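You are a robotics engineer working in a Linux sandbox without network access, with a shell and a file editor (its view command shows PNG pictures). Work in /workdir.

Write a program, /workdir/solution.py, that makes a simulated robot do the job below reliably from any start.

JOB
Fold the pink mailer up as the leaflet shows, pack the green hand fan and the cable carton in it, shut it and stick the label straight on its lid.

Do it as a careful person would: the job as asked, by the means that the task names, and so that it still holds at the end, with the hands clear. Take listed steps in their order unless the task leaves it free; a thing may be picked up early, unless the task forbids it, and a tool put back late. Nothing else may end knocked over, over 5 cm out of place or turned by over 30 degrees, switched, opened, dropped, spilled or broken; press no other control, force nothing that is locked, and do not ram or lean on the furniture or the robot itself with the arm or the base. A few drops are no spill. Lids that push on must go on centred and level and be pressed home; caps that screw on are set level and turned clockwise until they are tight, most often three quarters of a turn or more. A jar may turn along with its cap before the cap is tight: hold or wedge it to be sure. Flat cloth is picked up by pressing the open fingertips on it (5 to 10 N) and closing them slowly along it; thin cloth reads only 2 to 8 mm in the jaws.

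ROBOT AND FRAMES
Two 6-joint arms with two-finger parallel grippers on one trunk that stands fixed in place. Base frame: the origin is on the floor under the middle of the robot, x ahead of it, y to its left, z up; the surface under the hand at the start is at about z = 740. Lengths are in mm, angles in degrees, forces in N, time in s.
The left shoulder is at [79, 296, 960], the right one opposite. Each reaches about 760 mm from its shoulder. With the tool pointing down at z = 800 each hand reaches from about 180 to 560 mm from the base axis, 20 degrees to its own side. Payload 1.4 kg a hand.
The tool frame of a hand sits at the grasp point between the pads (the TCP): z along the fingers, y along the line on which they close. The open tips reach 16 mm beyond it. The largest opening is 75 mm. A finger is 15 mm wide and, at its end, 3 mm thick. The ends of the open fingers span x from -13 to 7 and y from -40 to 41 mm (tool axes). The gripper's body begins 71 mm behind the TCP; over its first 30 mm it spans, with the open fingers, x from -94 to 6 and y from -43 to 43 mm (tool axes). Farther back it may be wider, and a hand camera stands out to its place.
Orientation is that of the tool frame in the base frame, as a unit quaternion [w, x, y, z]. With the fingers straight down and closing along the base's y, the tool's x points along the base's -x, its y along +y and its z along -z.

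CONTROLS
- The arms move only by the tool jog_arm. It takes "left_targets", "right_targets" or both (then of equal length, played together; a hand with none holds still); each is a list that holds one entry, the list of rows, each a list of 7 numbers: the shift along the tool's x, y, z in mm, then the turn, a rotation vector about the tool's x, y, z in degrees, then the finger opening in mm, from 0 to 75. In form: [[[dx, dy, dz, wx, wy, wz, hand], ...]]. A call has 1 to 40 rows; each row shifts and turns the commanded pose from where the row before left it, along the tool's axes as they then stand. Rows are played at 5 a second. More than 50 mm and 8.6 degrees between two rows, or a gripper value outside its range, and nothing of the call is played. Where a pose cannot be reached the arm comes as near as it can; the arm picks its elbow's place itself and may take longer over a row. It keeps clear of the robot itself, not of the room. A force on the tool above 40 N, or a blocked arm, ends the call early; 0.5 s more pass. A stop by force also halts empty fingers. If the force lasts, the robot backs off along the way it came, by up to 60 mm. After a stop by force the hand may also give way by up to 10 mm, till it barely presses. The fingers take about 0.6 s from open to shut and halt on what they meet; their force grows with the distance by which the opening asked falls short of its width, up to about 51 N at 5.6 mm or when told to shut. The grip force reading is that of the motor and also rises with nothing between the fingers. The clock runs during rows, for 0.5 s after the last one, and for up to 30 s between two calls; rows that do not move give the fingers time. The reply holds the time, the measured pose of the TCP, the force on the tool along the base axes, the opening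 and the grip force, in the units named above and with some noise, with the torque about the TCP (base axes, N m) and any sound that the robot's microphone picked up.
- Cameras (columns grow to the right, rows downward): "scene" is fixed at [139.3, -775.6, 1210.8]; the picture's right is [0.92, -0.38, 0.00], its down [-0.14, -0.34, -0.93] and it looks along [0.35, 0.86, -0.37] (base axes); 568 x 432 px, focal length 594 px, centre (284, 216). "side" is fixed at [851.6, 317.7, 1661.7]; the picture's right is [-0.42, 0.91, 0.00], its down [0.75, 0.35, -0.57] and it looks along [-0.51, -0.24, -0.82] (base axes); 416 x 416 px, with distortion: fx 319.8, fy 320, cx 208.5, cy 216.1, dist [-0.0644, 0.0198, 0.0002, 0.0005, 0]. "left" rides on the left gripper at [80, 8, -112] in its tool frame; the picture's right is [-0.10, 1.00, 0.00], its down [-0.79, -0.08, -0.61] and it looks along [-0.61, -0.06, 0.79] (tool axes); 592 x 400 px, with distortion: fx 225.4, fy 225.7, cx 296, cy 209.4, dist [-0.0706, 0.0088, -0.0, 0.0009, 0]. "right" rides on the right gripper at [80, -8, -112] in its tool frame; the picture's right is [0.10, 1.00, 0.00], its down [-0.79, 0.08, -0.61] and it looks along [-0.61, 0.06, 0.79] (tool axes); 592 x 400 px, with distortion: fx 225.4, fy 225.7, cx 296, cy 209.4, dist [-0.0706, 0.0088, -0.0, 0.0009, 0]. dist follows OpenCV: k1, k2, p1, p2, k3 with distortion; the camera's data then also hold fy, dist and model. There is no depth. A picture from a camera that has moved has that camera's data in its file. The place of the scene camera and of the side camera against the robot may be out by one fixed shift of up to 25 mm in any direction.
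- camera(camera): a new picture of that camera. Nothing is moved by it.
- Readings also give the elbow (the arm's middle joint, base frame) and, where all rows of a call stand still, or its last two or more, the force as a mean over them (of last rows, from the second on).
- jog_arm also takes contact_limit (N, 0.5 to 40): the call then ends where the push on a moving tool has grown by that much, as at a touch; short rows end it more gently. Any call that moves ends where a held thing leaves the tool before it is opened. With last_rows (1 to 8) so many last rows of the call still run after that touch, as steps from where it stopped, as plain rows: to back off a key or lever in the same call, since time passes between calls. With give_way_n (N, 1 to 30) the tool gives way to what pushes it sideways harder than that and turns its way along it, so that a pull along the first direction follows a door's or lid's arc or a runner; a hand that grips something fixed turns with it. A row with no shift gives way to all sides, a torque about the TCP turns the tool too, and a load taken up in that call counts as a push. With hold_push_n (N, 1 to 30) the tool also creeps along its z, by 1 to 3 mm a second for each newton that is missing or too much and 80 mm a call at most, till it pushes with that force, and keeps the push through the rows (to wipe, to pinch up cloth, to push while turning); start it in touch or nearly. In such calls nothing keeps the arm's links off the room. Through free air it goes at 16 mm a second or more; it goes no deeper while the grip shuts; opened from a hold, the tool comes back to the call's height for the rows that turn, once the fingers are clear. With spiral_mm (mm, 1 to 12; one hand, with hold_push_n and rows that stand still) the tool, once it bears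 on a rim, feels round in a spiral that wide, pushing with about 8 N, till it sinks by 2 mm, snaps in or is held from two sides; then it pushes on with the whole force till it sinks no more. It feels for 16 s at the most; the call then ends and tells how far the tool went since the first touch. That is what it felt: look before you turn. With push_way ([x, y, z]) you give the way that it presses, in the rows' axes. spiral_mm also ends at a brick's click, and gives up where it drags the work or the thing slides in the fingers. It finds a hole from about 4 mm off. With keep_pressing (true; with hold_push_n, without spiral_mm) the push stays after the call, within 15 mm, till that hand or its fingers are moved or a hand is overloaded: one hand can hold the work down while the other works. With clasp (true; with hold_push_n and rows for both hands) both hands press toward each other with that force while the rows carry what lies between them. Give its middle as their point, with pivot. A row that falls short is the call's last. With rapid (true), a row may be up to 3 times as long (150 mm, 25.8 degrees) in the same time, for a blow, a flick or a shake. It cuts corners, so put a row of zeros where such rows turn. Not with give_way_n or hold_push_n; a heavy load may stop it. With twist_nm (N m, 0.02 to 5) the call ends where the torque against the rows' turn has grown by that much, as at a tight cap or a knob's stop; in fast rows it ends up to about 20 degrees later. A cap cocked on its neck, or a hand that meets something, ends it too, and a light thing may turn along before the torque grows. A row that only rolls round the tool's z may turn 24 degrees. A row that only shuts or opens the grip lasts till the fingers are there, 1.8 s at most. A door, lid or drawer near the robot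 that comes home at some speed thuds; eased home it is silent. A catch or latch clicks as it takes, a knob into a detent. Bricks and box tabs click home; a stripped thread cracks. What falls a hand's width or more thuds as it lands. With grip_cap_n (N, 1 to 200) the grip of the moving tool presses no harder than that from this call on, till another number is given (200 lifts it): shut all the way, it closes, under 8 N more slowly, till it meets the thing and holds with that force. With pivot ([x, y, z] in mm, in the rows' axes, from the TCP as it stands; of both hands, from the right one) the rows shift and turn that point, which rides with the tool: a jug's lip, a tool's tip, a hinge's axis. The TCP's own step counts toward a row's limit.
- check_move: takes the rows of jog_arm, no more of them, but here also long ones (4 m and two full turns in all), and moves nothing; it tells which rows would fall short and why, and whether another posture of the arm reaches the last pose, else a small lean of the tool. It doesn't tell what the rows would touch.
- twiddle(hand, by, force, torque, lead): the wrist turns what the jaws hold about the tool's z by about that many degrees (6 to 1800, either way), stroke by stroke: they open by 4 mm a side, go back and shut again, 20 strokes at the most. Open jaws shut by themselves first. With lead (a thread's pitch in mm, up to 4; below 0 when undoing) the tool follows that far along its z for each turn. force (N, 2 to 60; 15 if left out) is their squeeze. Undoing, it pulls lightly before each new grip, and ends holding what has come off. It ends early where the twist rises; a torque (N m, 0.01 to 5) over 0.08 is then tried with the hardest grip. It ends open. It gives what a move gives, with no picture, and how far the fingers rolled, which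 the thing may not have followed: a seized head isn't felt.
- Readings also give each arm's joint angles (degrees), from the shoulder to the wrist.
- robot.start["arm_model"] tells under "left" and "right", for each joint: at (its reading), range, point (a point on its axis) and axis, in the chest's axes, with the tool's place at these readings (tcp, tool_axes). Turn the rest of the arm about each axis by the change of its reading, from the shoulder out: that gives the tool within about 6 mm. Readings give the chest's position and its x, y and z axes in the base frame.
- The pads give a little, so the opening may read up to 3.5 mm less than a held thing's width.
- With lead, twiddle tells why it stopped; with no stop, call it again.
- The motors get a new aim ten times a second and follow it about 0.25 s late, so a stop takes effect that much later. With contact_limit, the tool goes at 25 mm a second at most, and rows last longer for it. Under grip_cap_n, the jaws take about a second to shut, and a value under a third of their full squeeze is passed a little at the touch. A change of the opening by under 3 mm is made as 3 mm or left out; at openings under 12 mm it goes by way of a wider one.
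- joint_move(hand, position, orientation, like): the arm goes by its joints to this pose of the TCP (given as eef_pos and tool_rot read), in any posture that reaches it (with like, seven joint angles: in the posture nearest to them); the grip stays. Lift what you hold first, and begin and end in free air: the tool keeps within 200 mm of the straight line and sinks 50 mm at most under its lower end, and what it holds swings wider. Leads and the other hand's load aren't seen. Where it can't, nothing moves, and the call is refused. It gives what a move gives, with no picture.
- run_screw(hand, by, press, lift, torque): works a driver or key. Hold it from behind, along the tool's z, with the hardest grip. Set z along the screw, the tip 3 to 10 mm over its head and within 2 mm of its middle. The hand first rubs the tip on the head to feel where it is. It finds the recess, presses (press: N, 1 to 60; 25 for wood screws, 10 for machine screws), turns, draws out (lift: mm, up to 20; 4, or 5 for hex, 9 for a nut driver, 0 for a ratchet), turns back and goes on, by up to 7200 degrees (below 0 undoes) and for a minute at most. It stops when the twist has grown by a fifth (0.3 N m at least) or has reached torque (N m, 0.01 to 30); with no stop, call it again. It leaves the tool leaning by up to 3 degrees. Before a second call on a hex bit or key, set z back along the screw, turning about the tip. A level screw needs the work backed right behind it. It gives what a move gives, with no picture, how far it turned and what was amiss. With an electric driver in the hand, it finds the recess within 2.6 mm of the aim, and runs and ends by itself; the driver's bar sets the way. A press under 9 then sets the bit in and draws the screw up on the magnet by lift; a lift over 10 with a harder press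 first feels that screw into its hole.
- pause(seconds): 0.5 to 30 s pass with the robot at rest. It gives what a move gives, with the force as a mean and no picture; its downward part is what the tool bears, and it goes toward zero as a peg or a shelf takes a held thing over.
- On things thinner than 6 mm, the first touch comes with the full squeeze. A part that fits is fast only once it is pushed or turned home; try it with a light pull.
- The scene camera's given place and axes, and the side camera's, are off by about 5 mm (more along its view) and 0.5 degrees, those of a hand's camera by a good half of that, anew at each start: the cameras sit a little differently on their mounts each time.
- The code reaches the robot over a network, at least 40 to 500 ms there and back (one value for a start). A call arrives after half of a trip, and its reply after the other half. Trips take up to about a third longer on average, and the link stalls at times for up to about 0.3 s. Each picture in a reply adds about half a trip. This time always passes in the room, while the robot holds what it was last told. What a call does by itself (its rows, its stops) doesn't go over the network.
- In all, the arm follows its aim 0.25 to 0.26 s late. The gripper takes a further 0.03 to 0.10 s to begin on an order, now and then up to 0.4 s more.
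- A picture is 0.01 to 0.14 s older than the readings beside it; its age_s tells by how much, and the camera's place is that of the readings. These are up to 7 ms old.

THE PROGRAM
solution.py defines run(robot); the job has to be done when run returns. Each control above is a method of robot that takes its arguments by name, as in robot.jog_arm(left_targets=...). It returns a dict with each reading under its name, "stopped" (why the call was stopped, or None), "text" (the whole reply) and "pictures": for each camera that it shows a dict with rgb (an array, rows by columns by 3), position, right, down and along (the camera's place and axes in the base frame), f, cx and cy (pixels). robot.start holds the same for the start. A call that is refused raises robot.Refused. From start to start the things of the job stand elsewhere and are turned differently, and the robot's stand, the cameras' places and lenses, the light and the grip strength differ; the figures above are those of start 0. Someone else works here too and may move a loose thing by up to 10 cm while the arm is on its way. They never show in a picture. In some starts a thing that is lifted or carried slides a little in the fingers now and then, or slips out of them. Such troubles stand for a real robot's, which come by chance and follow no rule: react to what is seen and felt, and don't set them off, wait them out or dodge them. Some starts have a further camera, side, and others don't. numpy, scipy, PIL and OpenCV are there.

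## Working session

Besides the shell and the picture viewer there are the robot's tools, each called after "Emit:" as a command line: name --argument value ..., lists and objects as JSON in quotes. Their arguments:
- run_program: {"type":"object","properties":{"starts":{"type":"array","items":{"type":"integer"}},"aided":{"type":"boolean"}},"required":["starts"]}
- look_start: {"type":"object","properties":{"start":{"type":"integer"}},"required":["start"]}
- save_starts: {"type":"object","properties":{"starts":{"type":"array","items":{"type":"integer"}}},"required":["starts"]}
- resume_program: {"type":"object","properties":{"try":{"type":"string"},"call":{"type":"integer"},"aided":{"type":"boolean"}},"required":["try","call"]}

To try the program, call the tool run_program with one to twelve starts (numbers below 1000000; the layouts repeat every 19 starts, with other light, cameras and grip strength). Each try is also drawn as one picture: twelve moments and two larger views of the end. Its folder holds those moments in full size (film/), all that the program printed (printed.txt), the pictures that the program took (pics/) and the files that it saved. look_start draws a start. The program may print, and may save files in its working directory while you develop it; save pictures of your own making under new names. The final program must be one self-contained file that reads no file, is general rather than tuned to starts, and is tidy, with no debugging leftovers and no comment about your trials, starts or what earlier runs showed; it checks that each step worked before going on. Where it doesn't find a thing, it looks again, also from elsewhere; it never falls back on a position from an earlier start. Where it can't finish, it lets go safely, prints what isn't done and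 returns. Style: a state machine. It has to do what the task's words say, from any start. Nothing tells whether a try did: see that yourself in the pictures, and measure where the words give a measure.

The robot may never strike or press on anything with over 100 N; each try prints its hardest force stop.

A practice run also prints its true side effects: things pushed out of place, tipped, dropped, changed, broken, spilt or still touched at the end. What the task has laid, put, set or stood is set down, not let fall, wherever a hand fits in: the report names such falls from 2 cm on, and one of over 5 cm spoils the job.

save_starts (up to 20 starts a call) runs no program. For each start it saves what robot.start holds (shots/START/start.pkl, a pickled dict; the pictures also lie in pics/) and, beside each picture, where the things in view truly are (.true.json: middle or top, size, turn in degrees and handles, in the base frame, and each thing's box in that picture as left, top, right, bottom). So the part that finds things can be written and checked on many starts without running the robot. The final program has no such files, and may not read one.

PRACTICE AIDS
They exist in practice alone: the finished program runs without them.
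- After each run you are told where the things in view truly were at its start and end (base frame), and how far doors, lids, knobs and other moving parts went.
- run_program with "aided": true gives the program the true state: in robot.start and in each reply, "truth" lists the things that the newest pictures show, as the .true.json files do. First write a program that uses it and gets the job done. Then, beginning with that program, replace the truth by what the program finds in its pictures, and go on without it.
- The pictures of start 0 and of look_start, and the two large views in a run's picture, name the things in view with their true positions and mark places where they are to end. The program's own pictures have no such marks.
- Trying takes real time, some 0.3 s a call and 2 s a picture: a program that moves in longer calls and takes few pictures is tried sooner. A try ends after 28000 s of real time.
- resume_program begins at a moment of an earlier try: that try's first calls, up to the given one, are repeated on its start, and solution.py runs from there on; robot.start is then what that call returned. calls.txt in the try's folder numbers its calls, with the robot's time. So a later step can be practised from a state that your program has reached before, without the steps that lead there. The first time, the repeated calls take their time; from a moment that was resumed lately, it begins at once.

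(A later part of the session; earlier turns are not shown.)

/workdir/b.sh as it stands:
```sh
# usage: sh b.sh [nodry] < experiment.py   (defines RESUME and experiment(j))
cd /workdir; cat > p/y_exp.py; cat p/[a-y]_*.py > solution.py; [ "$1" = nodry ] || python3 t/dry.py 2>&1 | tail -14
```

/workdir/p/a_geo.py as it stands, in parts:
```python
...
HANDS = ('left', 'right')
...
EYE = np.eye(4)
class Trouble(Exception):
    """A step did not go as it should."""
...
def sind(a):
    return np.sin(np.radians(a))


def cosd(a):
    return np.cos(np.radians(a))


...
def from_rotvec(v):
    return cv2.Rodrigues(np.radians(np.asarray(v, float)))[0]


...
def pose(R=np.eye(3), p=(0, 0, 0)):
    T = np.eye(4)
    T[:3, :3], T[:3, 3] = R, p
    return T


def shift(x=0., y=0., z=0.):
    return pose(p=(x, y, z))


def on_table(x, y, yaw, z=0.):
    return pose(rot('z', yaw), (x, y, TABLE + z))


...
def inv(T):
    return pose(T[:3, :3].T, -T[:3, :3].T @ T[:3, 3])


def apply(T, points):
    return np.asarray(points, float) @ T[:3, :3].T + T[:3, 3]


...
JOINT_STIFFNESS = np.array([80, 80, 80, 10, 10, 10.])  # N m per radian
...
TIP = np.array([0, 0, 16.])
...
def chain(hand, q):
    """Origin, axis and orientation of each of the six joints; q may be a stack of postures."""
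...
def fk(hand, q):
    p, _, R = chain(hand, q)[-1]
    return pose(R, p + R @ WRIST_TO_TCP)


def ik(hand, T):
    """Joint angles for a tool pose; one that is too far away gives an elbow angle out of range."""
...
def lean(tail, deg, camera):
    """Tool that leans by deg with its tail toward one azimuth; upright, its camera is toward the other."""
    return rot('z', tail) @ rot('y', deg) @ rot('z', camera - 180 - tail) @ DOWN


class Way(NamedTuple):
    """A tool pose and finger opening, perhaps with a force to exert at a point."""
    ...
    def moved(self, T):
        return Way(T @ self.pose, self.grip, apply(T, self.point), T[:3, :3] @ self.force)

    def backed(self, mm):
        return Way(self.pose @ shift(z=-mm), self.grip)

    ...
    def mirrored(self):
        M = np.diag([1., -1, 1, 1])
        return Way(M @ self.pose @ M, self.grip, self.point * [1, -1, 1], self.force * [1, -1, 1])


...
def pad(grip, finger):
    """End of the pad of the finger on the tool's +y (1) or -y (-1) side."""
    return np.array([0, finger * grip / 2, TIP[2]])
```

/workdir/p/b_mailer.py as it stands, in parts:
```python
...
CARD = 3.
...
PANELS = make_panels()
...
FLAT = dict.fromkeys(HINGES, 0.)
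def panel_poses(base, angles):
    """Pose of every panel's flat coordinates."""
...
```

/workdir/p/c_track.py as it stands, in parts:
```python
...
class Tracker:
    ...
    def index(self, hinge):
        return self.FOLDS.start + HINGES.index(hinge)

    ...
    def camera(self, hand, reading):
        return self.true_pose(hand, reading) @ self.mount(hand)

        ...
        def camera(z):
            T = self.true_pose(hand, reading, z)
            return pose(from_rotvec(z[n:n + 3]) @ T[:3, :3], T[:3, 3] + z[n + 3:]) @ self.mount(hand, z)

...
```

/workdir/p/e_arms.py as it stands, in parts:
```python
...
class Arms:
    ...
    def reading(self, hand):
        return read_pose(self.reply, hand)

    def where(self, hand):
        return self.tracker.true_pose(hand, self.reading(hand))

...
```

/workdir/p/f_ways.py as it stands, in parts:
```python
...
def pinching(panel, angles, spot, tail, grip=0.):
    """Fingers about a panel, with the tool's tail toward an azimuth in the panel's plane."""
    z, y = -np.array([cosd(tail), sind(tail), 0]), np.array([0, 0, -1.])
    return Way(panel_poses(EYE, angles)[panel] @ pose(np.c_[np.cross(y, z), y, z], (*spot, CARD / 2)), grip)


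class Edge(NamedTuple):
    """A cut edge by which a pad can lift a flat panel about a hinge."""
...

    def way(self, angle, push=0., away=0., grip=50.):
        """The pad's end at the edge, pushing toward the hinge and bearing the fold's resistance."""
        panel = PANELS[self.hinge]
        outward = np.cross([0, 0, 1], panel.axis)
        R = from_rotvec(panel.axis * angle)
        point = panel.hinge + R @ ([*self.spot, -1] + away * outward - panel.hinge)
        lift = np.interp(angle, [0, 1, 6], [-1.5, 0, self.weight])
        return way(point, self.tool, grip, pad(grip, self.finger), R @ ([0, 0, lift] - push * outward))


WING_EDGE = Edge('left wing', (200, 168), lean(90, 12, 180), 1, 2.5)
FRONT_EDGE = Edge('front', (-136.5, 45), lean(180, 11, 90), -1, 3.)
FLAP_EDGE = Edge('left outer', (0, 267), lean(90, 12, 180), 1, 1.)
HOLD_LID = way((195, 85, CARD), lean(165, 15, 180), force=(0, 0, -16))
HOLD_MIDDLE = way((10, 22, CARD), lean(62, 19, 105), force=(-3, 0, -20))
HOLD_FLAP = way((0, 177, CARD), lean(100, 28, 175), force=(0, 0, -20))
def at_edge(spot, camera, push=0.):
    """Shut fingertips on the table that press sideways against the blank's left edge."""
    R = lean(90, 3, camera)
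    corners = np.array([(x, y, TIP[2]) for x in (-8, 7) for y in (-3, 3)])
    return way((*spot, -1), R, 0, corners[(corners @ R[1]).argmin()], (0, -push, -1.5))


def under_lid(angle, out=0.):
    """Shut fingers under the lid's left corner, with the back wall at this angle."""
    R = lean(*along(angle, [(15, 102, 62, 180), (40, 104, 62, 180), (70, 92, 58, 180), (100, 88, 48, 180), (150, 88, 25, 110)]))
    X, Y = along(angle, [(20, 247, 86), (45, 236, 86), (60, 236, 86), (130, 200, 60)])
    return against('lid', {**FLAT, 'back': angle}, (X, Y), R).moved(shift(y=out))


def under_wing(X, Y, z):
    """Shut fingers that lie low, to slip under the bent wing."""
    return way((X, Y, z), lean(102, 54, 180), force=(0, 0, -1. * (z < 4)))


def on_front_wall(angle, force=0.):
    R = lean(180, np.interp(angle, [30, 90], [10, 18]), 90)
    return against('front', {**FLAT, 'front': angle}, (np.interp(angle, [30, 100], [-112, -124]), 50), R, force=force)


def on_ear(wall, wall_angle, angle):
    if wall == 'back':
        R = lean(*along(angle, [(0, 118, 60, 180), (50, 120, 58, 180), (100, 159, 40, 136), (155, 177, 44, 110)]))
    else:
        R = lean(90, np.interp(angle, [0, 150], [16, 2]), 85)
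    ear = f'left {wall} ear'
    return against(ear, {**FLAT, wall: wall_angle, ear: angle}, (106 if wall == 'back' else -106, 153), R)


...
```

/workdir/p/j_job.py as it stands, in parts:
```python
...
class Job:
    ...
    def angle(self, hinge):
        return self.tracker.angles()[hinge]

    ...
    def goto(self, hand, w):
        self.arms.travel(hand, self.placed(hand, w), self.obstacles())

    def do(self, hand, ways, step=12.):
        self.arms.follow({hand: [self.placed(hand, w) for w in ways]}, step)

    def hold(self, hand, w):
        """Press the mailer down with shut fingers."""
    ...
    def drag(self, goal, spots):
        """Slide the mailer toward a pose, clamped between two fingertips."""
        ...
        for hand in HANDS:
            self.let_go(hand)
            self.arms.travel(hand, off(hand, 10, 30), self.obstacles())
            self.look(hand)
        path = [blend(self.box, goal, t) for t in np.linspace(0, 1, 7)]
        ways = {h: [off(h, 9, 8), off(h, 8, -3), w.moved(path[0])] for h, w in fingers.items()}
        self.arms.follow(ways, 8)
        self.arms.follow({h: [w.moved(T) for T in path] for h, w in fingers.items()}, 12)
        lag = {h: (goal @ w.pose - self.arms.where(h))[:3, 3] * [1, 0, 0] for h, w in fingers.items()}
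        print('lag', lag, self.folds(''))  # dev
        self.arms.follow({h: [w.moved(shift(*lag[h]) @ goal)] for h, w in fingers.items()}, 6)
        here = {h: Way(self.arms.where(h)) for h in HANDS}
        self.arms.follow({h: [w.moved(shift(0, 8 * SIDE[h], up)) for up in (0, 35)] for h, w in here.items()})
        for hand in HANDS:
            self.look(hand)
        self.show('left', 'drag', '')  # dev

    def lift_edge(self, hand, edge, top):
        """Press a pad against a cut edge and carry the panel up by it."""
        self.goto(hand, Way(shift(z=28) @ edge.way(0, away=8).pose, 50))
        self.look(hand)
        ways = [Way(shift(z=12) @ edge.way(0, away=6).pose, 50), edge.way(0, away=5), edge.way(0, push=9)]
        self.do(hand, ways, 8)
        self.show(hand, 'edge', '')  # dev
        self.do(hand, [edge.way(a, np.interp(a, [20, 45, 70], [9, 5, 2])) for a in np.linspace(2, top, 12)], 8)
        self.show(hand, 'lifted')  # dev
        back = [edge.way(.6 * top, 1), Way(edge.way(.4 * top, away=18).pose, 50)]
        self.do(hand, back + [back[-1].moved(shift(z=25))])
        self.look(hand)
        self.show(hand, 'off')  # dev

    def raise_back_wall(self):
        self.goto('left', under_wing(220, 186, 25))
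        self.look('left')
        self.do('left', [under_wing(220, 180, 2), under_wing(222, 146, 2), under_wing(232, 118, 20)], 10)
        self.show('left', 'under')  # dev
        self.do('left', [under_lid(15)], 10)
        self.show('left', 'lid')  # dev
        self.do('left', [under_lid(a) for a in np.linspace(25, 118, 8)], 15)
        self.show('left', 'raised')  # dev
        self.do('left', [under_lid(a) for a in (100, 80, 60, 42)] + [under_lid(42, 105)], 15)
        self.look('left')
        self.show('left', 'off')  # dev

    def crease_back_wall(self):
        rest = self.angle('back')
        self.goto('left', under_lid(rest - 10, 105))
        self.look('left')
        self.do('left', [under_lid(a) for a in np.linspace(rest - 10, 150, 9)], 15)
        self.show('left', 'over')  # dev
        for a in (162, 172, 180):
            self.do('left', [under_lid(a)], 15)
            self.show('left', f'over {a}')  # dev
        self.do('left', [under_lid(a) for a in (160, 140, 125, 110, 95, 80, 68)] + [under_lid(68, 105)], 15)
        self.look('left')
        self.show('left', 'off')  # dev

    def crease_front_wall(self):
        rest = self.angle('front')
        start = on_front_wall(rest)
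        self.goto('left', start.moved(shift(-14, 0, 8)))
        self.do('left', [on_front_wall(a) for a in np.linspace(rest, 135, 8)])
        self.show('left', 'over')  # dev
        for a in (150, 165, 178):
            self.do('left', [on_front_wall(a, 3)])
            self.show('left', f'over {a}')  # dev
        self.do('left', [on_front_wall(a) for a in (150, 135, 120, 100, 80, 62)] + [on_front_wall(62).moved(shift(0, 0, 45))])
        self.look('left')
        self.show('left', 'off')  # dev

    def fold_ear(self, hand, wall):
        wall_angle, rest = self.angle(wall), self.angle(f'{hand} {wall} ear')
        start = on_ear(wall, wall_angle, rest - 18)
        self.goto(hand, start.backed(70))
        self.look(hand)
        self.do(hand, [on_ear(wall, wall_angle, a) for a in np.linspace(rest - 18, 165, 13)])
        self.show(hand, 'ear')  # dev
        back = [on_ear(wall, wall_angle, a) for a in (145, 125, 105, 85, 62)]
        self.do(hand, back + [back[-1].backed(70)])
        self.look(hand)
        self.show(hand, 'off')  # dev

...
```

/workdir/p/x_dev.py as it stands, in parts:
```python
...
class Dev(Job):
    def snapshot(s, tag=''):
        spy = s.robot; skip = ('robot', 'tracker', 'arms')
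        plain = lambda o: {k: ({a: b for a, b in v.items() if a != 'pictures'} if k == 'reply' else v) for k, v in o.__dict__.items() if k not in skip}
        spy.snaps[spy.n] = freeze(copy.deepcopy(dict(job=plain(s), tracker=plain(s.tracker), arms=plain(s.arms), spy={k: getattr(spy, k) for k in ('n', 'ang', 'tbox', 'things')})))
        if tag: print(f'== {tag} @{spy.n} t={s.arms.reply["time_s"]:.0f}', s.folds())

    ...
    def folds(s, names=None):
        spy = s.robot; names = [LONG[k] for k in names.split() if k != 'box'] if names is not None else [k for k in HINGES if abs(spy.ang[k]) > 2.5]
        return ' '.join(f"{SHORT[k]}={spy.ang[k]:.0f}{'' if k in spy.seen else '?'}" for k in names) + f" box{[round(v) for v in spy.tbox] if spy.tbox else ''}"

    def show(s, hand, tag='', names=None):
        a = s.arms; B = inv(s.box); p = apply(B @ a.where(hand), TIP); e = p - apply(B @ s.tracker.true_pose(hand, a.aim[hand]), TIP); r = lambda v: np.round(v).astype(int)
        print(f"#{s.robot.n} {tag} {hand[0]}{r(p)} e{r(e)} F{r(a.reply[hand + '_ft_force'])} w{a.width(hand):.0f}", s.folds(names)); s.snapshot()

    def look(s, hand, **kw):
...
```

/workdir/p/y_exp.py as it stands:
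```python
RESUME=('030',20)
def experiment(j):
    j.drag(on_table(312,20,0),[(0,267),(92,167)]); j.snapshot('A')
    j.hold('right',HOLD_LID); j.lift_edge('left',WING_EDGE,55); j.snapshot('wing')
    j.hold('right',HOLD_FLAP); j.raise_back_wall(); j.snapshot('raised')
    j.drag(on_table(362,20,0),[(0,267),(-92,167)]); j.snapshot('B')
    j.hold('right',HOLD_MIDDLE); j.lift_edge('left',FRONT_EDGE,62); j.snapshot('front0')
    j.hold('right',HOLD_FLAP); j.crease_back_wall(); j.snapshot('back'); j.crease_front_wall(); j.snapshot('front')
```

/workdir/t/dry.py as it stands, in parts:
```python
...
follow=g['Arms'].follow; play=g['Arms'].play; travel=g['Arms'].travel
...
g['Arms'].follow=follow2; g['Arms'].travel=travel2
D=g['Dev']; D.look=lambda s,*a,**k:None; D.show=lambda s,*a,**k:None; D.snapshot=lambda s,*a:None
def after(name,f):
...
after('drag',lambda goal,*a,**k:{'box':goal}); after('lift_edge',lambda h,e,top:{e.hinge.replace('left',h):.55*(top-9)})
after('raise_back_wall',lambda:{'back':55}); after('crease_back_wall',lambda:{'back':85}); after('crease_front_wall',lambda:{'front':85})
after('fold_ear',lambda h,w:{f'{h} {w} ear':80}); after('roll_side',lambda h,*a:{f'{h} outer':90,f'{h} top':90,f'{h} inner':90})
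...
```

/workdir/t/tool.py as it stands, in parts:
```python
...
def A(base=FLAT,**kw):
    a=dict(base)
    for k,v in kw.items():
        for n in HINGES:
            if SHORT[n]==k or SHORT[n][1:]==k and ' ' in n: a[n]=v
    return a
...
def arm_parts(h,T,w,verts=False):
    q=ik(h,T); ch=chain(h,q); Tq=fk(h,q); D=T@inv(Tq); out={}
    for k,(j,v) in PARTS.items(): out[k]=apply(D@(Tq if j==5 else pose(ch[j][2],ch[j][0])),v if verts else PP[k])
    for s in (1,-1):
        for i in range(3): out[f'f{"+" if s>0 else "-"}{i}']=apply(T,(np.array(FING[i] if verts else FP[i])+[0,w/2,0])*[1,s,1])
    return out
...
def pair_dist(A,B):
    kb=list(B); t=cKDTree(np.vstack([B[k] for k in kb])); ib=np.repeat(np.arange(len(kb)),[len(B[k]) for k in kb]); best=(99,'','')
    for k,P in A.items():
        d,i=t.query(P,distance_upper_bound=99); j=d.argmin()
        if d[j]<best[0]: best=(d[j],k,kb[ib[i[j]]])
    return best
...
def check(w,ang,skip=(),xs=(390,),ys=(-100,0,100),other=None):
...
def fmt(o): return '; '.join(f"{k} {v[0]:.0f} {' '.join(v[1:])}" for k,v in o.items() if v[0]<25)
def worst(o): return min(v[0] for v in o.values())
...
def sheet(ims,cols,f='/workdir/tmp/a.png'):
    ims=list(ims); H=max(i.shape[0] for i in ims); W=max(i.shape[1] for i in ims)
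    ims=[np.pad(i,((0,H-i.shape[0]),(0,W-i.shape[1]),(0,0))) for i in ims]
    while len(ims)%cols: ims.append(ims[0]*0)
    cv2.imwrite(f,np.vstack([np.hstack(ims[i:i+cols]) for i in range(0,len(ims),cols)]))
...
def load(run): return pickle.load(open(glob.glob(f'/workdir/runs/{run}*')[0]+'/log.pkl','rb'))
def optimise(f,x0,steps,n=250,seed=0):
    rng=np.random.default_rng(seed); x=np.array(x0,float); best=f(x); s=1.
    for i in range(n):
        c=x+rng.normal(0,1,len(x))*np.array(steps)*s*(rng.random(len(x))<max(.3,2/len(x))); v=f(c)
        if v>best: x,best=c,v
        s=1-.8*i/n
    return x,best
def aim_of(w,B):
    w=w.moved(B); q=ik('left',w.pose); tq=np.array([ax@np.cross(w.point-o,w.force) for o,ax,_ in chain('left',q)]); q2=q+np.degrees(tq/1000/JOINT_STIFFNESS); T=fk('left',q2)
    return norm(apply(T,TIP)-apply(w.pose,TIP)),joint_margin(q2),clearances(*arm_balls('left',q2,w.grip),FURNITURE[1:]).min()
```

Emit:
resume_program --try "runs/030_start2" --call 20 --aided true

```text
start 2: the program ran to its end; ended at 133 s after 45 calls; force stops 0; side effects: mb is still touched; picture: runs/036_start2/film.png
truly, at the start (base frame, mm): pink mailer middle [318.0, -10.0, 741.0], turned -92.0 degrees; green hand fan middle [248.0, 391.0, 761.0], turned -166.0 degrees; pink mailer inside top [322.0, -10.0, 743.0], turned -92.0 degrees; cable carton middle [532.0, 304.0, 749.0], turned -173.0 degrees; label middle [503.0, -377.0, 815.0], turned -97.0 degrees; pink mailer left inner wall middle [325.0, 222.0, 741.0], turned to 0.0 degrees (shut 90.0, open 0.0); pink mailer left wall top middle [324.0, 182.0, 741.0], turned to 0.0 degrees (shut 90.0, open 0.0); pink mailer left outer wall middle [322.0, 141.0, 741.0], turned to 0.0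 degrees (shut 90.0, open 0.0); pink mailer left back ear middle [420.0, 125.0, 741.0], turned to 0.0 degrees (shut 90.0, open 0.0); pink mailer right front ear middle [216.0, -144.0, 741.0], turned to -0.0 degrees (shut 90.0, open 0.0); pink mailer right outer wall middle [313.0, -160.0, 741.0], turned to -0.0 degrees (shut 90.0, open 0.0); pink mailer left front ear middle [224.0, 131.0, 741.0], turned to -0.0 degrees (shut 90.0, open 0.0); pink mailer front wall middle [219.0, -7.0, 741.0], turned to 0.0 degrees (shut 90.0, open 0.0); pink mailer right wall top middle [312.0, -201.0, 741.0], turned to 0.0 degrees (shut 90.0, open 0.0); pink mailer right back ear middle [412.0, -150.0, 741.0], turned to 0.0 degrees (shut 90.0, open 0.0); pink mailer right inner wall middle [311.0, -242.0, 741.0], turned to 0.0 degrees (shut 90.0, open 0.0)
truly, at the end (base frame, mm): pink mailer middle [365.0, 12.0, 741.0], turned -90.0 degrees; green hand fan middle [248.0, 391.0, 761.0], turned -166.0 degrees; pink mailer inside top [369.0, 12.0, 743.0], turned -90.0 degrees; cable carton middle [532.0, 304.0, 749.0], turned -173.0 degrees; label middle [503.0, -377.0, 815.0], turned -97.0 degrees; pink mailer front wall middle [266.0, 12.0, 742.0], turned to 0.0 degrees (shut 90.0, open 0.0); pink mailer back wall middle [464.0, 12.0, 741.0], turned to 0.0 degrees (shut 90.0, open 0.0); pink mailer right outer wall middle [365.0, -139.0, 742.0], turned to 0.2 degrees (shut 90.0, open 0.0); pink mailer left front ear middle [268.0, 150.0, 742.0], turned to 0.0 degrees (shut 90.0, open 0.0); pink mailer right back ear middle [462.0, -126.0, 742.0], turned to 1.2 degrees (shut 90.0, open 0.0); pink mailer left outer wall middle [365.0, 163.0, 742.0], turned to 0.2 degrees (shut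 90.0, open 0.0); pink mailer right front ear middle [267.0, -126.0, 742.0], turned to 1.1 degrees (shut 90.0, open 0.0); pink mailer right wall top middle [365.0, -180.0, 742.0], turned to 0.7 degrees (shut 90.0, open 0.0); pink mailer left wall top middle [365.0, 204.0, 742.0], turned to 0.2 degrees (shut 90.0, open 0.0); pink mailer lid middle [562.0, 12.0, 742.0], turned to 0.1 degrees (shut 90.0, open 0.0); pink mailer left back ear middle [463.0, 149.0, 742.0], turned to 0.0 degrees (shut 90.0, open 0.0)
truly, parts that move: pink mailer left inner wall turns from 90 (shut) to 0 (open) degrees: 0 at the start, 0 to 0.2 on the way, 0.2 at the end; pink mailer left wall top turns from 90 (shut) to 0 (open) degrees: 0 at the start, -0.1 to 0.2 on the way, 0.2 at the end; pink mailer left outer wall turns from 90 (shut) to 0 (open) degrees: 0 at the start, -0.2 to 0.2 on the way, 0.2 at the end; pink mailer left back ear turns from 90 (shut) to 0 (open) degrees: 0 at the start, -0.1 to 0 on the way, 0 at the end; pink mailer right front ear turns from 90 (shut) to 0 (open) degrees: -0 at the start, -0 to 2.6 on the way, 1.1 at the end; pink mailer right outer wall turns from 90 (shut) to 0 (open) degrees: -0 at the start, -0.1 to 2.7 on the way, 0.2 at the end; pink mailer left front ear turns from 90 (shut) to 0 (open) degrees: -0 at the start, -0.2 to -0 on the way, 0 at the end; pink mailer front wall turns from 90 (shut) to 0 (open) degrees: 0 at the start, 0 to 0 on the way, 0 at the end
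ease [[47, 47], [52, 53]]
lag {'left': array([-14.1,   0. ,  -0. ]), 'right': array([-6.3,  0. , -0. ])}  box[331, 10, 742, -1, 0]
#30 drag l[  0 276  36] e[-3 -2 -1] F[ 0  0 -1] w0  box[328, 10, 742, 0, 0]
== A @30 t=48  box[328, 10, 742, 0, 0]
#32 hold r[191 -86   0] e[51 29 53] F[-1 -2 14] w0  box[328, 10, 742, 0, 0]
#35 edge l[199 136   8] e[ 4 45 -3] F[-3  7 -1] w51  box[328, 10, 742, 0, 0]
#36 lifted l[198  95  61] e[1 2 3] F[-2  1  0] w50 Lwin=6 box[328, 9, 742, 0, 0]
#38 off l[195 157  56] e[-4  0 -5] F[ 2  0 -1] w50 Lwin=6 box[328, 9, 742, 0, 0]
== wing @38 t=68 Lwin=6 box[328, 9, 742, 0, 0]
#41 hold r[   0 -179    2] e[33 33 29] F[ 3  1 16] w0  box[328, 9, 742, 0, 0]
#44 under l[239 137  12] e[ 7 19 -8] F[4 4 1] w0 Lwin=21 box[335, 6, 742, -3, 0]
#45 lid l[251  96  32] e[ 6 10 -1] F[1 2 1] w0 Lwin=42 Rfe=3 Rbe=3 Rout=3 box[341, 4, 747, -5, 3]
#46 raised l[  0  65 134] e[-1  0  1] F[ 5 -1 -1] w0 Lwin=42? box[340, 5, 742, -5, 0]
#48 off l[178 210 105] e[0 1 0] F[-6 -3  1] w0 Lwin=17 box[340, 5, 742, -5, 0]
== raised @48 t=96 Lwin=17 box[340, 5, 742, -5, 0]
ease [[58, 45], [27, 10]]
lag {'left': array([ 3.5,  0. , -0. ]), 'right': array([27.1,  0. , -0. ])}  box[353, 11, 741, -3, 0]
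#59 drag l[  5 276  34] e[-1  0 -2] F[ 1  0 -3] w0  box[365, 12, 741, 0, 0]
== B @59 t=113 Lwin=17? box[365, 12, 741, 0, 0]
#61 hold r[  6 -24   0] e[46 42 45] F[ 4  2 17] w0  box[365, 12, 741, 0, 0]
#64 edge l[-106   47    7] e[-41  17 -11] F[-9  1  2] w51  box[365, 12, 741, 0, 0]
  NOTE 65 ['left hand out of reach, approached as far as the arm can: row 10 (row 10: the arm would meet the other arm; short by 4.0 mm and 1.0 degrees)']
TROUBLE 65 the move was stopped: out of reach ['experiment', 'lift_edge', 'do', 'follow', 'play']
== end @65 t=132 Lwin=17? box[365, 12, 741, 0, 0]
```

```bash
cd /workdir && sh b.sh nodry <<'E'
RESUME=('036',32)
def experiment(j):
    edge=WING_EDGE._replace(spot=(208,168)); hand='left'
    j.goto(hand, Way(shift(z=28) @ edge.way(0, away=8).pose, 50)); j.look(hand)
    j.do(hand, [Way(shift(z=12) @ edge.way(0, away=6).pose, 50), edge.way(0, away=5)], 8); j.robot.camera(camera=hand); j.show(hand,'down','Lwin')
    for a in (0,6,12,17,22,28,35,45):
        j.do(hand,[edge.way(a,9)],8); j.robot.camera(camera=hand); j.show(hand,str(a),'Lwin'); print('   dq',(ik(hand,j.arms.reading(hand))-ik(hand,j.arms.aim[hand])).round(1), apply(inv(j.box)@j.arms.where(hand),pad(50,1)).round(), edge.way(a).point.round())
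E
```

```text
(no output)
```

Emit:
resume_program --try "runs/036_start2" --call 32 --aided true

```text
start 2: the program ran to its end; ended at 74 s after 20 calls; force stops 0; side effects: mb lid is still touched; mb left dust is still touched; picture: runs/037_start2/film.png
truly, at the start (base frame, mm): pink mailer middle [318.0, -10.0, 741.0], turned -92.0 degrees; green hand fan middle [248.0, 391.0, 761.0], turned -166.0 degrees; pink mailer inside top [322.0, -10.0, 743.0], turned -92.0 degrees; cable carton middle [532.0, 304.0, 749.0], turned -173.0 degrees; label middle [503.0, -377.0, 815.0], turned -97.0 degrees; pink mailer left inner wall middle [325.0, 222.0, 741.0], turned to 0.0 degrees (shut 90.0, open 0.0); pink mailer left wall top middle [324.0, 182.0, 741.0], turned to 0.0 degrees (shut 90.0, open 0.0); pink mailer left outer wall middle [322.0, 141.0, 741.0], turned to 0.0 degrees (shut 90.0, open 0.0); pink mailer left back ear middle [420.0, 125.0, 741.0], turned to 0.0 degrees (shut 90.0, open 0.0); pink mailer right front ear middle [216.0, -144.0, 741.0], turned to -0.0 degrees (shut 90.0, open 0.0); pink mailer right outer wall middle [313.0, -160.0, 741.0], turned to -0.0 degrees (shut 90.0, open 0.0); pink mailer left front ear middle [224.0, 131.0, 741.0], turned to -0.0 degrees (shut 90.0, open 0.0); pink mailer front wall middle [219.0, -7.0, 741.0], turned to 0.0 degrees (shut 90.0, open 0.0); pink mailer right wall top middle [312.0, -201.0, 741.0], turned to 0.0 degrees (shut 90.0, open 0.0); pink mailer right back ear middle [412.0, -150.0, 741.0], turned to 0.0 degrees (shut 90.0, open 0.0); pink mailer right inner wall middle [311.0, -242.0, 741.0], turned to 0.0 degrees (shut 90.0, open 0.0)
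truly, at the end (base frame, mm): pink mailer middle [328.0, 9.0, 742.0], turned -91.0 degrees; green hand fan middle [248.0, 391.0, 761.0], turned -166.0 degrees; pink mailer inside top [332.0, 9.0, 743.0], turned -91.0 degrees; cable carton middle [532.0, 304.0, 749.0], turned -173.0 degrees; label middle [503.0, -377.0, 815.0], turned -97.0 degrees; pink mailer left lid wing middle [527.0, 130.0, 759.0], turned to 37.4 degrees (shut 90.0, open 0.0); pink mailer right lid wing middle [522.0, -125.0, 742.0], turned to 0.1 degrees (shut 90.0, open 0.0); pink mailer lid middle [525.0, 6.0, 741.0], turned to 0.0 degrees (shut 90.0, open 0.0); pink mailer right back ear middle [424.0, -130.0, 742.0], turned to 0.1 degrees (shut 90.0, open 0.0); pink mailer left back ear middle [428.0, 145.0, 742.0], turned to 0.0 degrees (shut 90.0, open 0.0); pink mailer back wall middle [427.0, 7.0, 741.0], turned to -0.0 degrees (shut 90.0, open 0.0); pink mailer tuck flap middle [618.0, 4.0, 742.0], turned to 0.1 degrees (shut 90.0, open 0.0); pink mailer right outer wall middle [326.0, -142.0, 742.0], turned to 0.0 degrees (shut 90.0, open 0.0); pink mailer left outer wall middle [331.0, 160.0, 742.0], turned to -0.0 degrees (shut 90.0, open 0.0); pink mailer right wall top middle [325.0, -183.0, 742.0], turned to -0.2 degrees (shut 90.0, open 0.0); pink mailer left wall top middle [331.0, 201.0, 742.0], turned to -0.1 degrees (shut 90.0, open 0.0)
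truly, parts that move: pink mailer left inner wall turns from 90 (shut) to 0 (open) degrees: 0 at the start, 0 to 0.1 on the way, 0.1 at the end; pink mailer left wall top turns from 90 (shut) to 0 (open) degrees: 0 at the start, -0.1 to 0 on the way, -0.1 at the end; pink mailer left outer wall turns from 90 (shut) to 0 (open) degrees: 0 at the start, 0 to 0 on the way, -0 at the end; pink mailer left back ear turns from 90 (shut) to 0 (open) degrees: 0 at the start, 0 to 0 on the way, 0 at the end; pink mailer right front ear turns from 90 (shut) to 0 (open) degrees: -0 at the start, -0 to -0 on the way, 0 at the end; pink mailer right outer wall turns from 90 (shut) to 0 (open) degrees: -0 at the start, -0 to -0 on the way, 0 at the end; pink mailer left front ear turns from 90 (shut) to 0 (open) degrees: -0 at the start, -0 to -0 on the way, 0 at the end; pink mailer front wall turns from 90 (shut) to 0 (open) degrees: 0 at the start, 0 to 0 on the way, 0 at the end
#36 down l[207 152   5] e[1 1 7] F[2 0 4] w50 Lwin=0 box[328, 10, 742, 0, 0]
#38 0 l[206 136   7] e[ 3 46 -4] F[-10  10   2] w51 Lwin=-0 box[328, 10, 742, 0, 0]
   dq [-2.8 -0.8  0.9  2.1  7.  -1.8] [206. 160.   1.] [208. 168.  -1.]
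#40 6 l[208 134  13] e[  2  48 -16] F[ 0  7 -1] w51 Lwin=4 box[328, 9, 742, -1, 0]
   dq [-2.7  0.7  0.6  1.8  7.8 -2.1] [208. 158.   7.] [208. 168.   6.]
#42 12 l[208 132  21] e[  3  47 -11] F[-7  8  0] w51 Lwin=12 box[328, 9, 742, -1, 0]
   dq [-2.7  0.   0.7  1.8  7.5 -2.2] [208. 156.  15.] [208. 167.  13.]
#44 17 l[208 132  22] e[  5  47 -13] F[3 5 0] w51 Lwin=12 box[328, 9, 742, -1, 0]
   dq [-2.8  0.1  1.1  1.   7.4 -2.2] [209. 156.  16.] [208. 166.  18.]
#46 22 l[208 130  25] e[  5  47 -12] F[-7  8  0] w51 Lwin=16 box[328, 9, 742, -1, 0]
   dq [-2.7 -0.4  1.8  0.5  7.4 -2. ] [208. 155.  19.] [208. 164.  24.]
#48 28 l[208 126  36] e[ 6 43 -4] F[-3  7  2] w51 Lwin=26 box[328, 9, 742, -1, 0]
   dq [-2.5 -0.6  0.5  1.6  6.9 -2.2] [209. 151.  30.] [208. 161.  30.]
#50 35 l[208 124  40] e[ 7 42 -2] F[-6  8  1] w51 Lwin=30 box[328, 9, 742, -1, 0]
   dq [-2.6 -0.7  0.3  1.6  6.5 -2.2] [209. 148.  34.] [208. 157.  37.]
#52 45 l[210 119  48] e[10 38  4] F[-8  7  1] w51 Lwin=38 box[328, 9, 742, -1, 0]
   dq [-2.6 -1.  -0.1  1.5  5.7 -1.8] [211. 143.  42.] [208. 150.  46.]
== end @52 t=73 Lwin=38 box[328, 9, 742, -1, 0]
```

```bash
cd /workdir/t && cat > crop.py <<'E'
from tool import *
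L={l['n']:l for l in load(sys.argv[1])}; ns=eval('[%s]'%sys.argv[2]); x0,y0,x1,y1=eval(sys.argv[3]); sc=float(sys.argv[5]); ims=[]
for n in ns:
    im=cv2.resize(list(L[n]['r']['pictures'].values())[0]['rgb'][y0:y1,x0:x1,::-1],None,fx=sc,fy=sc,interpolation=cv2.INTER_CUBIC); cv2.putText(im,str(n),(4,16),0,.6,(0,255,255),2); ims.append(im)
sheet(ims,int(sys.argv[4]))
E
python3 crop.py 037 36,38,42,46,48,52 "(190,110,410,270)" 3 2
```

```text
(no output)
```

View /workdir/tmp/a.png

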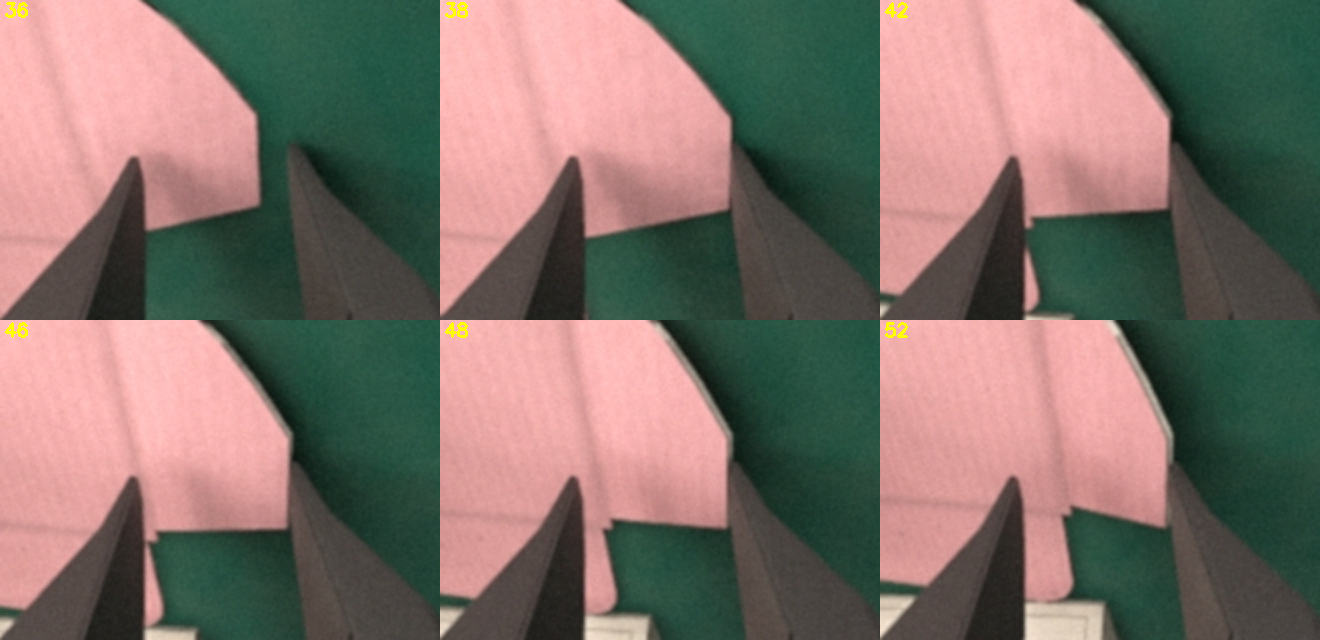

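```bash
cd /workdir/t && cat >> tool.py <<'E'
def aim_way(w,B,hand='left'):
    w=(w if hand=='left' else w.mirrored()).moved(B); q=ik(hand,w.pose); tq=np.array([ax@np.cross(w.point-o,w.force) for o,ax,_ in chain(hand,q)])
    return fk(hand,q+np.degrees(tq/1000/JOINT_STIFFNESS))
def aim_gap(w,H,B):
    "left way w, right way H: distance of the left command to the right command and to the right true pose"
    L=arm_parts('left',aim_way(w,B),w.grip); drop=lambda P:{k:v for k,v in P.items() if k[:2] not in('f+','f-') and k not in('cam','boom')}
    return min(pair_dist(drop(L),drop(arm_parts('right',T,0))) for T in (aim_way(H,B,'right'),B@H.mirrored().pose))
E
cat > o4.py <<'E'
from tool import *
B=on_table(356,14,0)
for a,p in ((30,7.5),(40,6),(45,5),(50,4.5)): print(a,aim_gap(FRONT_EDGE.way(a,p),HOLD_MIDDLE,B))
def mk(x): return way((x[0],x[1],CARD),lean(x[2],x[3],x[4]),force=(-2,0,-19))
def f(x,v=0):
    H=mk(x); E=FRONT_EDGE._replace(spot=(-136.5,x[5]),tool=lean(180,11,90)); o=[check(H,A(back=55,lid=5,win=20),skip=('base',),ys=(-80,0),xs=(365,))]
    o+=[check(E.way(a),A(front=a),skip=('front',),other=H,ys=(50,),xs=(365,)) for a in (60,)]
    am=np.array([aim_of(H,on_table(365,y,0)) for y in (-80,0)]); g=min(aim_gap(E.way(a,p),H,on_table(365,y,0)) for a,p in ((20,9),(60,3)) for y in (0,80))
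    if v: [print(fmt(k)) for k in o]; print(am,g)
    return 3*min(14,g[0]-16,am[:,1:].min(),*[worst({k:(w[0]*(2 if k=='table' else 1),) for k,w in k_.items()}) for k_ in o])-.15*(x[1]+x[5])-.1*am[:,0].max()-max(abs(x[0])-45,0)-max(22-x[5],0)
for x0 in ((10,40,70,30,110,40),(15,70,70,25,100,22)):
    x,b=optimise(f,x0,(15,12,20,6,25,10),130); print(x,b); f(x,1)
E
time python3 o4.py
```

```text
30 (np.float64(19.44473364798665), 'yawm', 'fore')
40 (np.float64(12.10033099102962), 'yawm', 'fore')
45 (np.float64(7.3116105131366504), 'yawm', 'fore')
50 (np.float64(3.099852611674328), 'yawm', 'fore')
[  5.6  48.6  78.5  31.9 118.7  40.4] 19.152961182341603
table 23 f+1; card 14 rail lid

[[ 95.   57.8 147.9]
 [ 78.1  60.4 147.8]] (np.float64(30.353536486610377), 'yawm', 'fore')
[ 14.6  85.5  70.   24.9 100.7  28.4] 17.05794578182082
card 14 yawm lid

[[ 78.6  49.4 185.1]
 [ 65.   52.4 183. ]] (np.float64(31.00450246056429), 'yawm', 'fore')
real	0m19.875s
user	0m19.889s
sys	0m0.092s
```

```bash
cd /workdir && python3 - <<'E'
s=open('p/f_ways.py').read()
a=s.index('    def way(self, angle'); b=s.index('HOLD_LID')
s=s[:a]+'''    def way(self, angle, push=0., away=0., depth=0.):
        """The pad at the edge, so far above its end, pushing toward the hinge and bearing the fold."""
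        panel = PANELS[self.hinge]
        outward = np.cross([0, 0, 1], panel.axis)
        R = from_rotvec(panel.axis * angle)
        point = panel.hinge + R @ ([*self.spot, -1] - panel.hinge) + away * outward
        lift = np.interp(angle, [0, 1, 6], [-1.5, 0, self.weight]) if push else -1.5 * (angle == 0)
        return way(point, self.tool, 50, pad(50, self.finger) - [0, 0, depth], R @ ([0, 0, lift] - push * outward))


WING_EDGE = Edge('left wing', (208, 168), lean(90, 12, 180), 1, 2.)
FRONT_EDGE = Edge('front', (-136.5, 38), lean(180, 11, 90), -1, 3.)
FLAP_EDGE = Edge('left outer', (0, 267), lean(90, 12, 180), 1, 1.)
'''+s[b:]
s=s.replace("HOLD_MIDDLE = way((10, 22, CARD), lean(62, 19, 105), force=(-3, 0, -20))","HOLD_MIDDLE = way((8, 53, CARD), lean(76, 30, 115), force=(-2, 0, -19))")
a=s.index('def under_wing('); b=s.index('def on_front_wall(')
s=s[:a]+'''def wing_pinch(angle, grip=0.):
    return pinching('left wing', {**FLAT, 'back': angle, 'left wing': 45}, (203, 142), 94, grip)


'''+s[b:]
s=s.replace("(X, Y), R).moved","(X, Y), R).moved")
open('p/f_ways.py','w').write(s)
s=open('p/j_job.py').read()
a=s.index('    def lift_edge('); b=s.index('    def crease_back_wall(')
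s=s[:a]+'''    def lift_edge(self, hand, edge, top):
        """Press a pad against a cut edge and carry the panel up by it, till the fold has taken a set."""
        hinge = edge.hinge.replace('left', hand)
        for _ in range(4):
            rest = max(self.angle(hinge), 0)
            rest *= rest > 2
            depth = min(edge.way(rest).point[2] + 1, 9)
            self.goto(hand, Way(shift(z=28) @ edge.way(rest, 0, 10, depth).pose, 50))
            self.look(hand)
            ways = [Way(shift(z=12) @ edge.way(rest, 0, 8, depth).pose, 50), edge.way(rest, 0, 5, depth)]
            self.do(hand, ways + [edge.way(rest, 9 - depth / 3, 0, depth)], 8)
            self.show(hand, 'edge', '')  # dev
            self.do(hand, [edge.way(a, np.interp(a, [25, 45, 70], [9 - depth / 3, 5, 2]), 0, depth)
                           for a in np.linspace(rest + 2, top, 20)], 8)
            self.show(hand, 'lifted')  # dev
            back = [edge.way(.6 * top, 1, 0, depth), Way(edge.way(.4 * top, 0, 18, depth).pose, 50)]
            self.do(hand, back + [back[-1].moved(shift(z=25))])
            self.look(hand)
            self.show(hand, 'off')  # dev
            if self.angle(hinge) > .25 * top:
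                return
        raise Trouble(f'the {hinge} would not come up')

    def raise_back_wall(self):
        pinch = wing_pinch(0)
        low = lambda Y, z: way((204, Y, z), pinch.pose[:3, :3], 40, pad(40, 1))
        self.goto('left', low(186, 25))
        self.look('left')
        self.do('left', [low(180, 2), low(132, 2), low(121, 12)], 10)
        self.do('left', [Way(pinch.pose @ shift(y=1.5 - grip / 2), grip) for grip in (30, 20, 10)] + [pinch] * 3)
        self.show('left', 'pinch')  # dev
        self.do('left', [wing_pinch(a) for a in (15, 30, 45, 60, 70)])
        self.show('left', 'raised')  # dev
        self.do('left', [wing_pinch(50), wing_pinch(32)] + [wing_pinch(32, 40)] * 3 + [wing_pinch(32, 40).backed(55)])
        self.look('left')
        self.show('left', 'off')  # dev

'''+s[b:]
a=s.index('    def crease_back_wall('); b=s.index('    def crease_front_wall(')
s=s[:a]+'''    def crease_back_wall(self, top):
        rest = self.angle('back') + .6 * self.angle('lid')
        self.goto('left', under_lid(rest - 11, 105))
        self.look('left')
        self.do('left', [under_lid(a) for a in np.linspace(rest - 11, min(top, 150), 9)], 15)
        self.show('left', 'over')  # dev
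        for a in np.arange(160, top + 1, 10):
            self.do('left', [under_lid(a)], 15)
            self.show('left', f'over {a}')  # dev
        end = .55 * top - 24
        self.do('left', [under_lid(a) for a in np.linspace(top - 15, end, 6)] + [under_lid(end, 105)], 15)
        self.look('left')
        self.show('left', 'off')  # dev

'''+s[b:]
s=s.replace('''        lag = {h: (goal @ w.pose - self.arms.where(h))[:3, 3] * [1, 0, 0] for h, w in fingers.items()}
        print('lag', lag, self.folds(''))  # dev
        self.arms.follow({h: [w.moved(shift(*lag[h]) @ goal)] for h, w in fingers.items()}, 6)
''','''        lead = dict.fromkeys(HANDS, np.zeros(3))
        for _ in range(4):
            lags = [(goal @ w.pose - self.arms.where(h))[:2, 3] for h, w in fingers.items()]
            print('lag', lags, self.folds(''))  # dev
            lags = [np.array([lag[0], np.mean(lags, 0)[1], 0]) for lag in lags]
            if max(map(norm, lags)) < 4:
                break
            lead = {h: lead[h] + lag for h, lag in zip(HANDS, lags)}
            self.arms.follow({h: [w.moved(shift(*lead[h]) @ goal)] for h, w in fingers.items()}, 6)
''')
open('p/j_job.py','w').write(s)
s=open('p/f_ways.py').read()
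s=s.replace("return way((*spot, -1), R, 0, corners[(corners @ R[1]).argmin()], (0, -push, -1.5))","return way((*spot, -1), R, 0, corners[(corners @ R[1]).argmin()], (0, -push, 0))")
open('p/f_ways.py','w').write(s)
s=open('t/dry.py').read()
s=s.replace("after('raise_back_wall',lambda:{'back':55}); after('crease_back_wall',lambda:{'back':85})","after('raise_back_wall',lambda:{'back':24}); after('crease_back_wall',lambda top:{'back':.55*(top-20)})")
s=s.replace("D.look=lambda s,*a,**k:None;","D.look=lambda s,*a,**k:(s.tracker.x.__setitem__(s.tracker.index(sys._getframe(1).f_locals['hinge']),.55*(sys._getframe(1).f_locals['top']-9)) if 'back' in sys._getframe(1).f_locals and sys._getframe(1).f_code.co_name=='lift_edge' else None);")
open('t/dry.py','w').write(s)
E
cat > tmp/e.py <<'E'
RESUME=('036',32)
def experiment(j):
    j.lift_edge('left',WING_EDGE,55); j.snapshot('wing')
    j.hold('right',HOLD_FLAP); j.raise_back_wall(); j.snapshot('raised'); j.crease_back_wall(120); j.snapshot('half')
    j.drag(on_table(362,20,0),[(0,267),(-92,167)]); j.snapshot('B')
    j.hold('right',HOLD_MIDDLE); j.lift_edge('left',FRONT_EDGE,55); j.snapshot('front0')
    j.hold('right',HOLD_FLAP); j.crease_back_wall(180); j.snapshot('back'); j.crease_front_wall(); j.snapshot('front')
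E
sh b.sh < tmp/e.py; cd t; cat > o4.py <<'E'
from tool import *
for a in (20,30,50): print(a,fmt(check(on_front_wall(a).moved(shift(-14,0,8)),A(front=a,back=85),xs=(362,),ys=(20,),other=HOLD_FLAP)), on_front_wall(a).point)
E
python3 o4.py
```

```text
ease [[49, 48], [20, 16]]
lag [array([0., 0.]), array([0., 0.])]  box[328, 10, 742, 0, 0]
slow plan 6 s crease_back_wall
dry done, t=127
'let_go' table -24 r f+1
20 table 24 f-1; plate 15 barrel; card 1 f+0 front [-120.4   50.   -12.8]
30 plate 17 barrel; card 6 f+0 front [-120.9   50.    -0.3]
50 plate 22 rail; card 12 f+0 front [-109.7   50.    31.4]
```

```bash
cd /workdir && python3 - <<'E'
s=open('p/f_ways.py').read()
a=s.index('def on_front_wall('); b=s.index('def on_ear(')
s=s[:a]+'''def on_front_wall(angle, force=0.):
    """Shut fingers that reach a little past the front wall's top edge."""
    tilt = np.interp(angle, [30, 90], [12, 18])
    slope = max(angle, 97 - tilt)
    edge = apply(panel_poses(EYE, {**FLAT, 'front': angle})['front'], (-136.5, 25, 0))
    push = max(angle + 10, 60)
    return way(edge + [12 * cosd(slope), 0, -12 * sind(slope)], lean(180, tilt, 90), 0, (0, 3, TIP[2]),
               (force * sind(push), 0, force * cosd(push)))


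'''+s[b:]
open('p/f_ways.py','w').write(s)
s=open('p/j_job.py').read()
a=s.index('    def crease_front_wall('); b=s.index('    def fold_ear(')
s=s[:a]+'''    def crease_front_wall(self):
        rest = self.angle('front')
        start = on_front_wall(rest).moved(shift(x=-10))
        self.goto('left', start.moved(shift(z=20)))
        self.look('left')
        self.do('left', [start] + [on_front_wall(a, 3) for a in np.linspace(rest, 135, 12)])
        self.show('left', 'over')  # dev
        for a in (150, 165, 178):
            self.do('left', [on_front_wall(a, 3)])
            self.show('left', f'over {a}')  # dev
        back = [on_front_wall(a) for a in (150, 135, 120, 100, 80, 62)]
        self.do('left', back + [back[-1].moved(shift(z=35))])
        self.look('left')
        self.show('left', 'off')  # dev

'''+s[b:]
open('p/j_job.py','w').write(s)
E
sh b.sh < tmp/e.py
```

```text
ease [[49, 48], [20, 16]]
lag [array([0., 0.]), array([0., 0.])]  box[328, 10, 742, 0, 0]
slow plan 6 s crease_back_wall
dry done, t=127
'let_go' table -24 r f+1
'crease_front_wall' plate 7 l barrel
```

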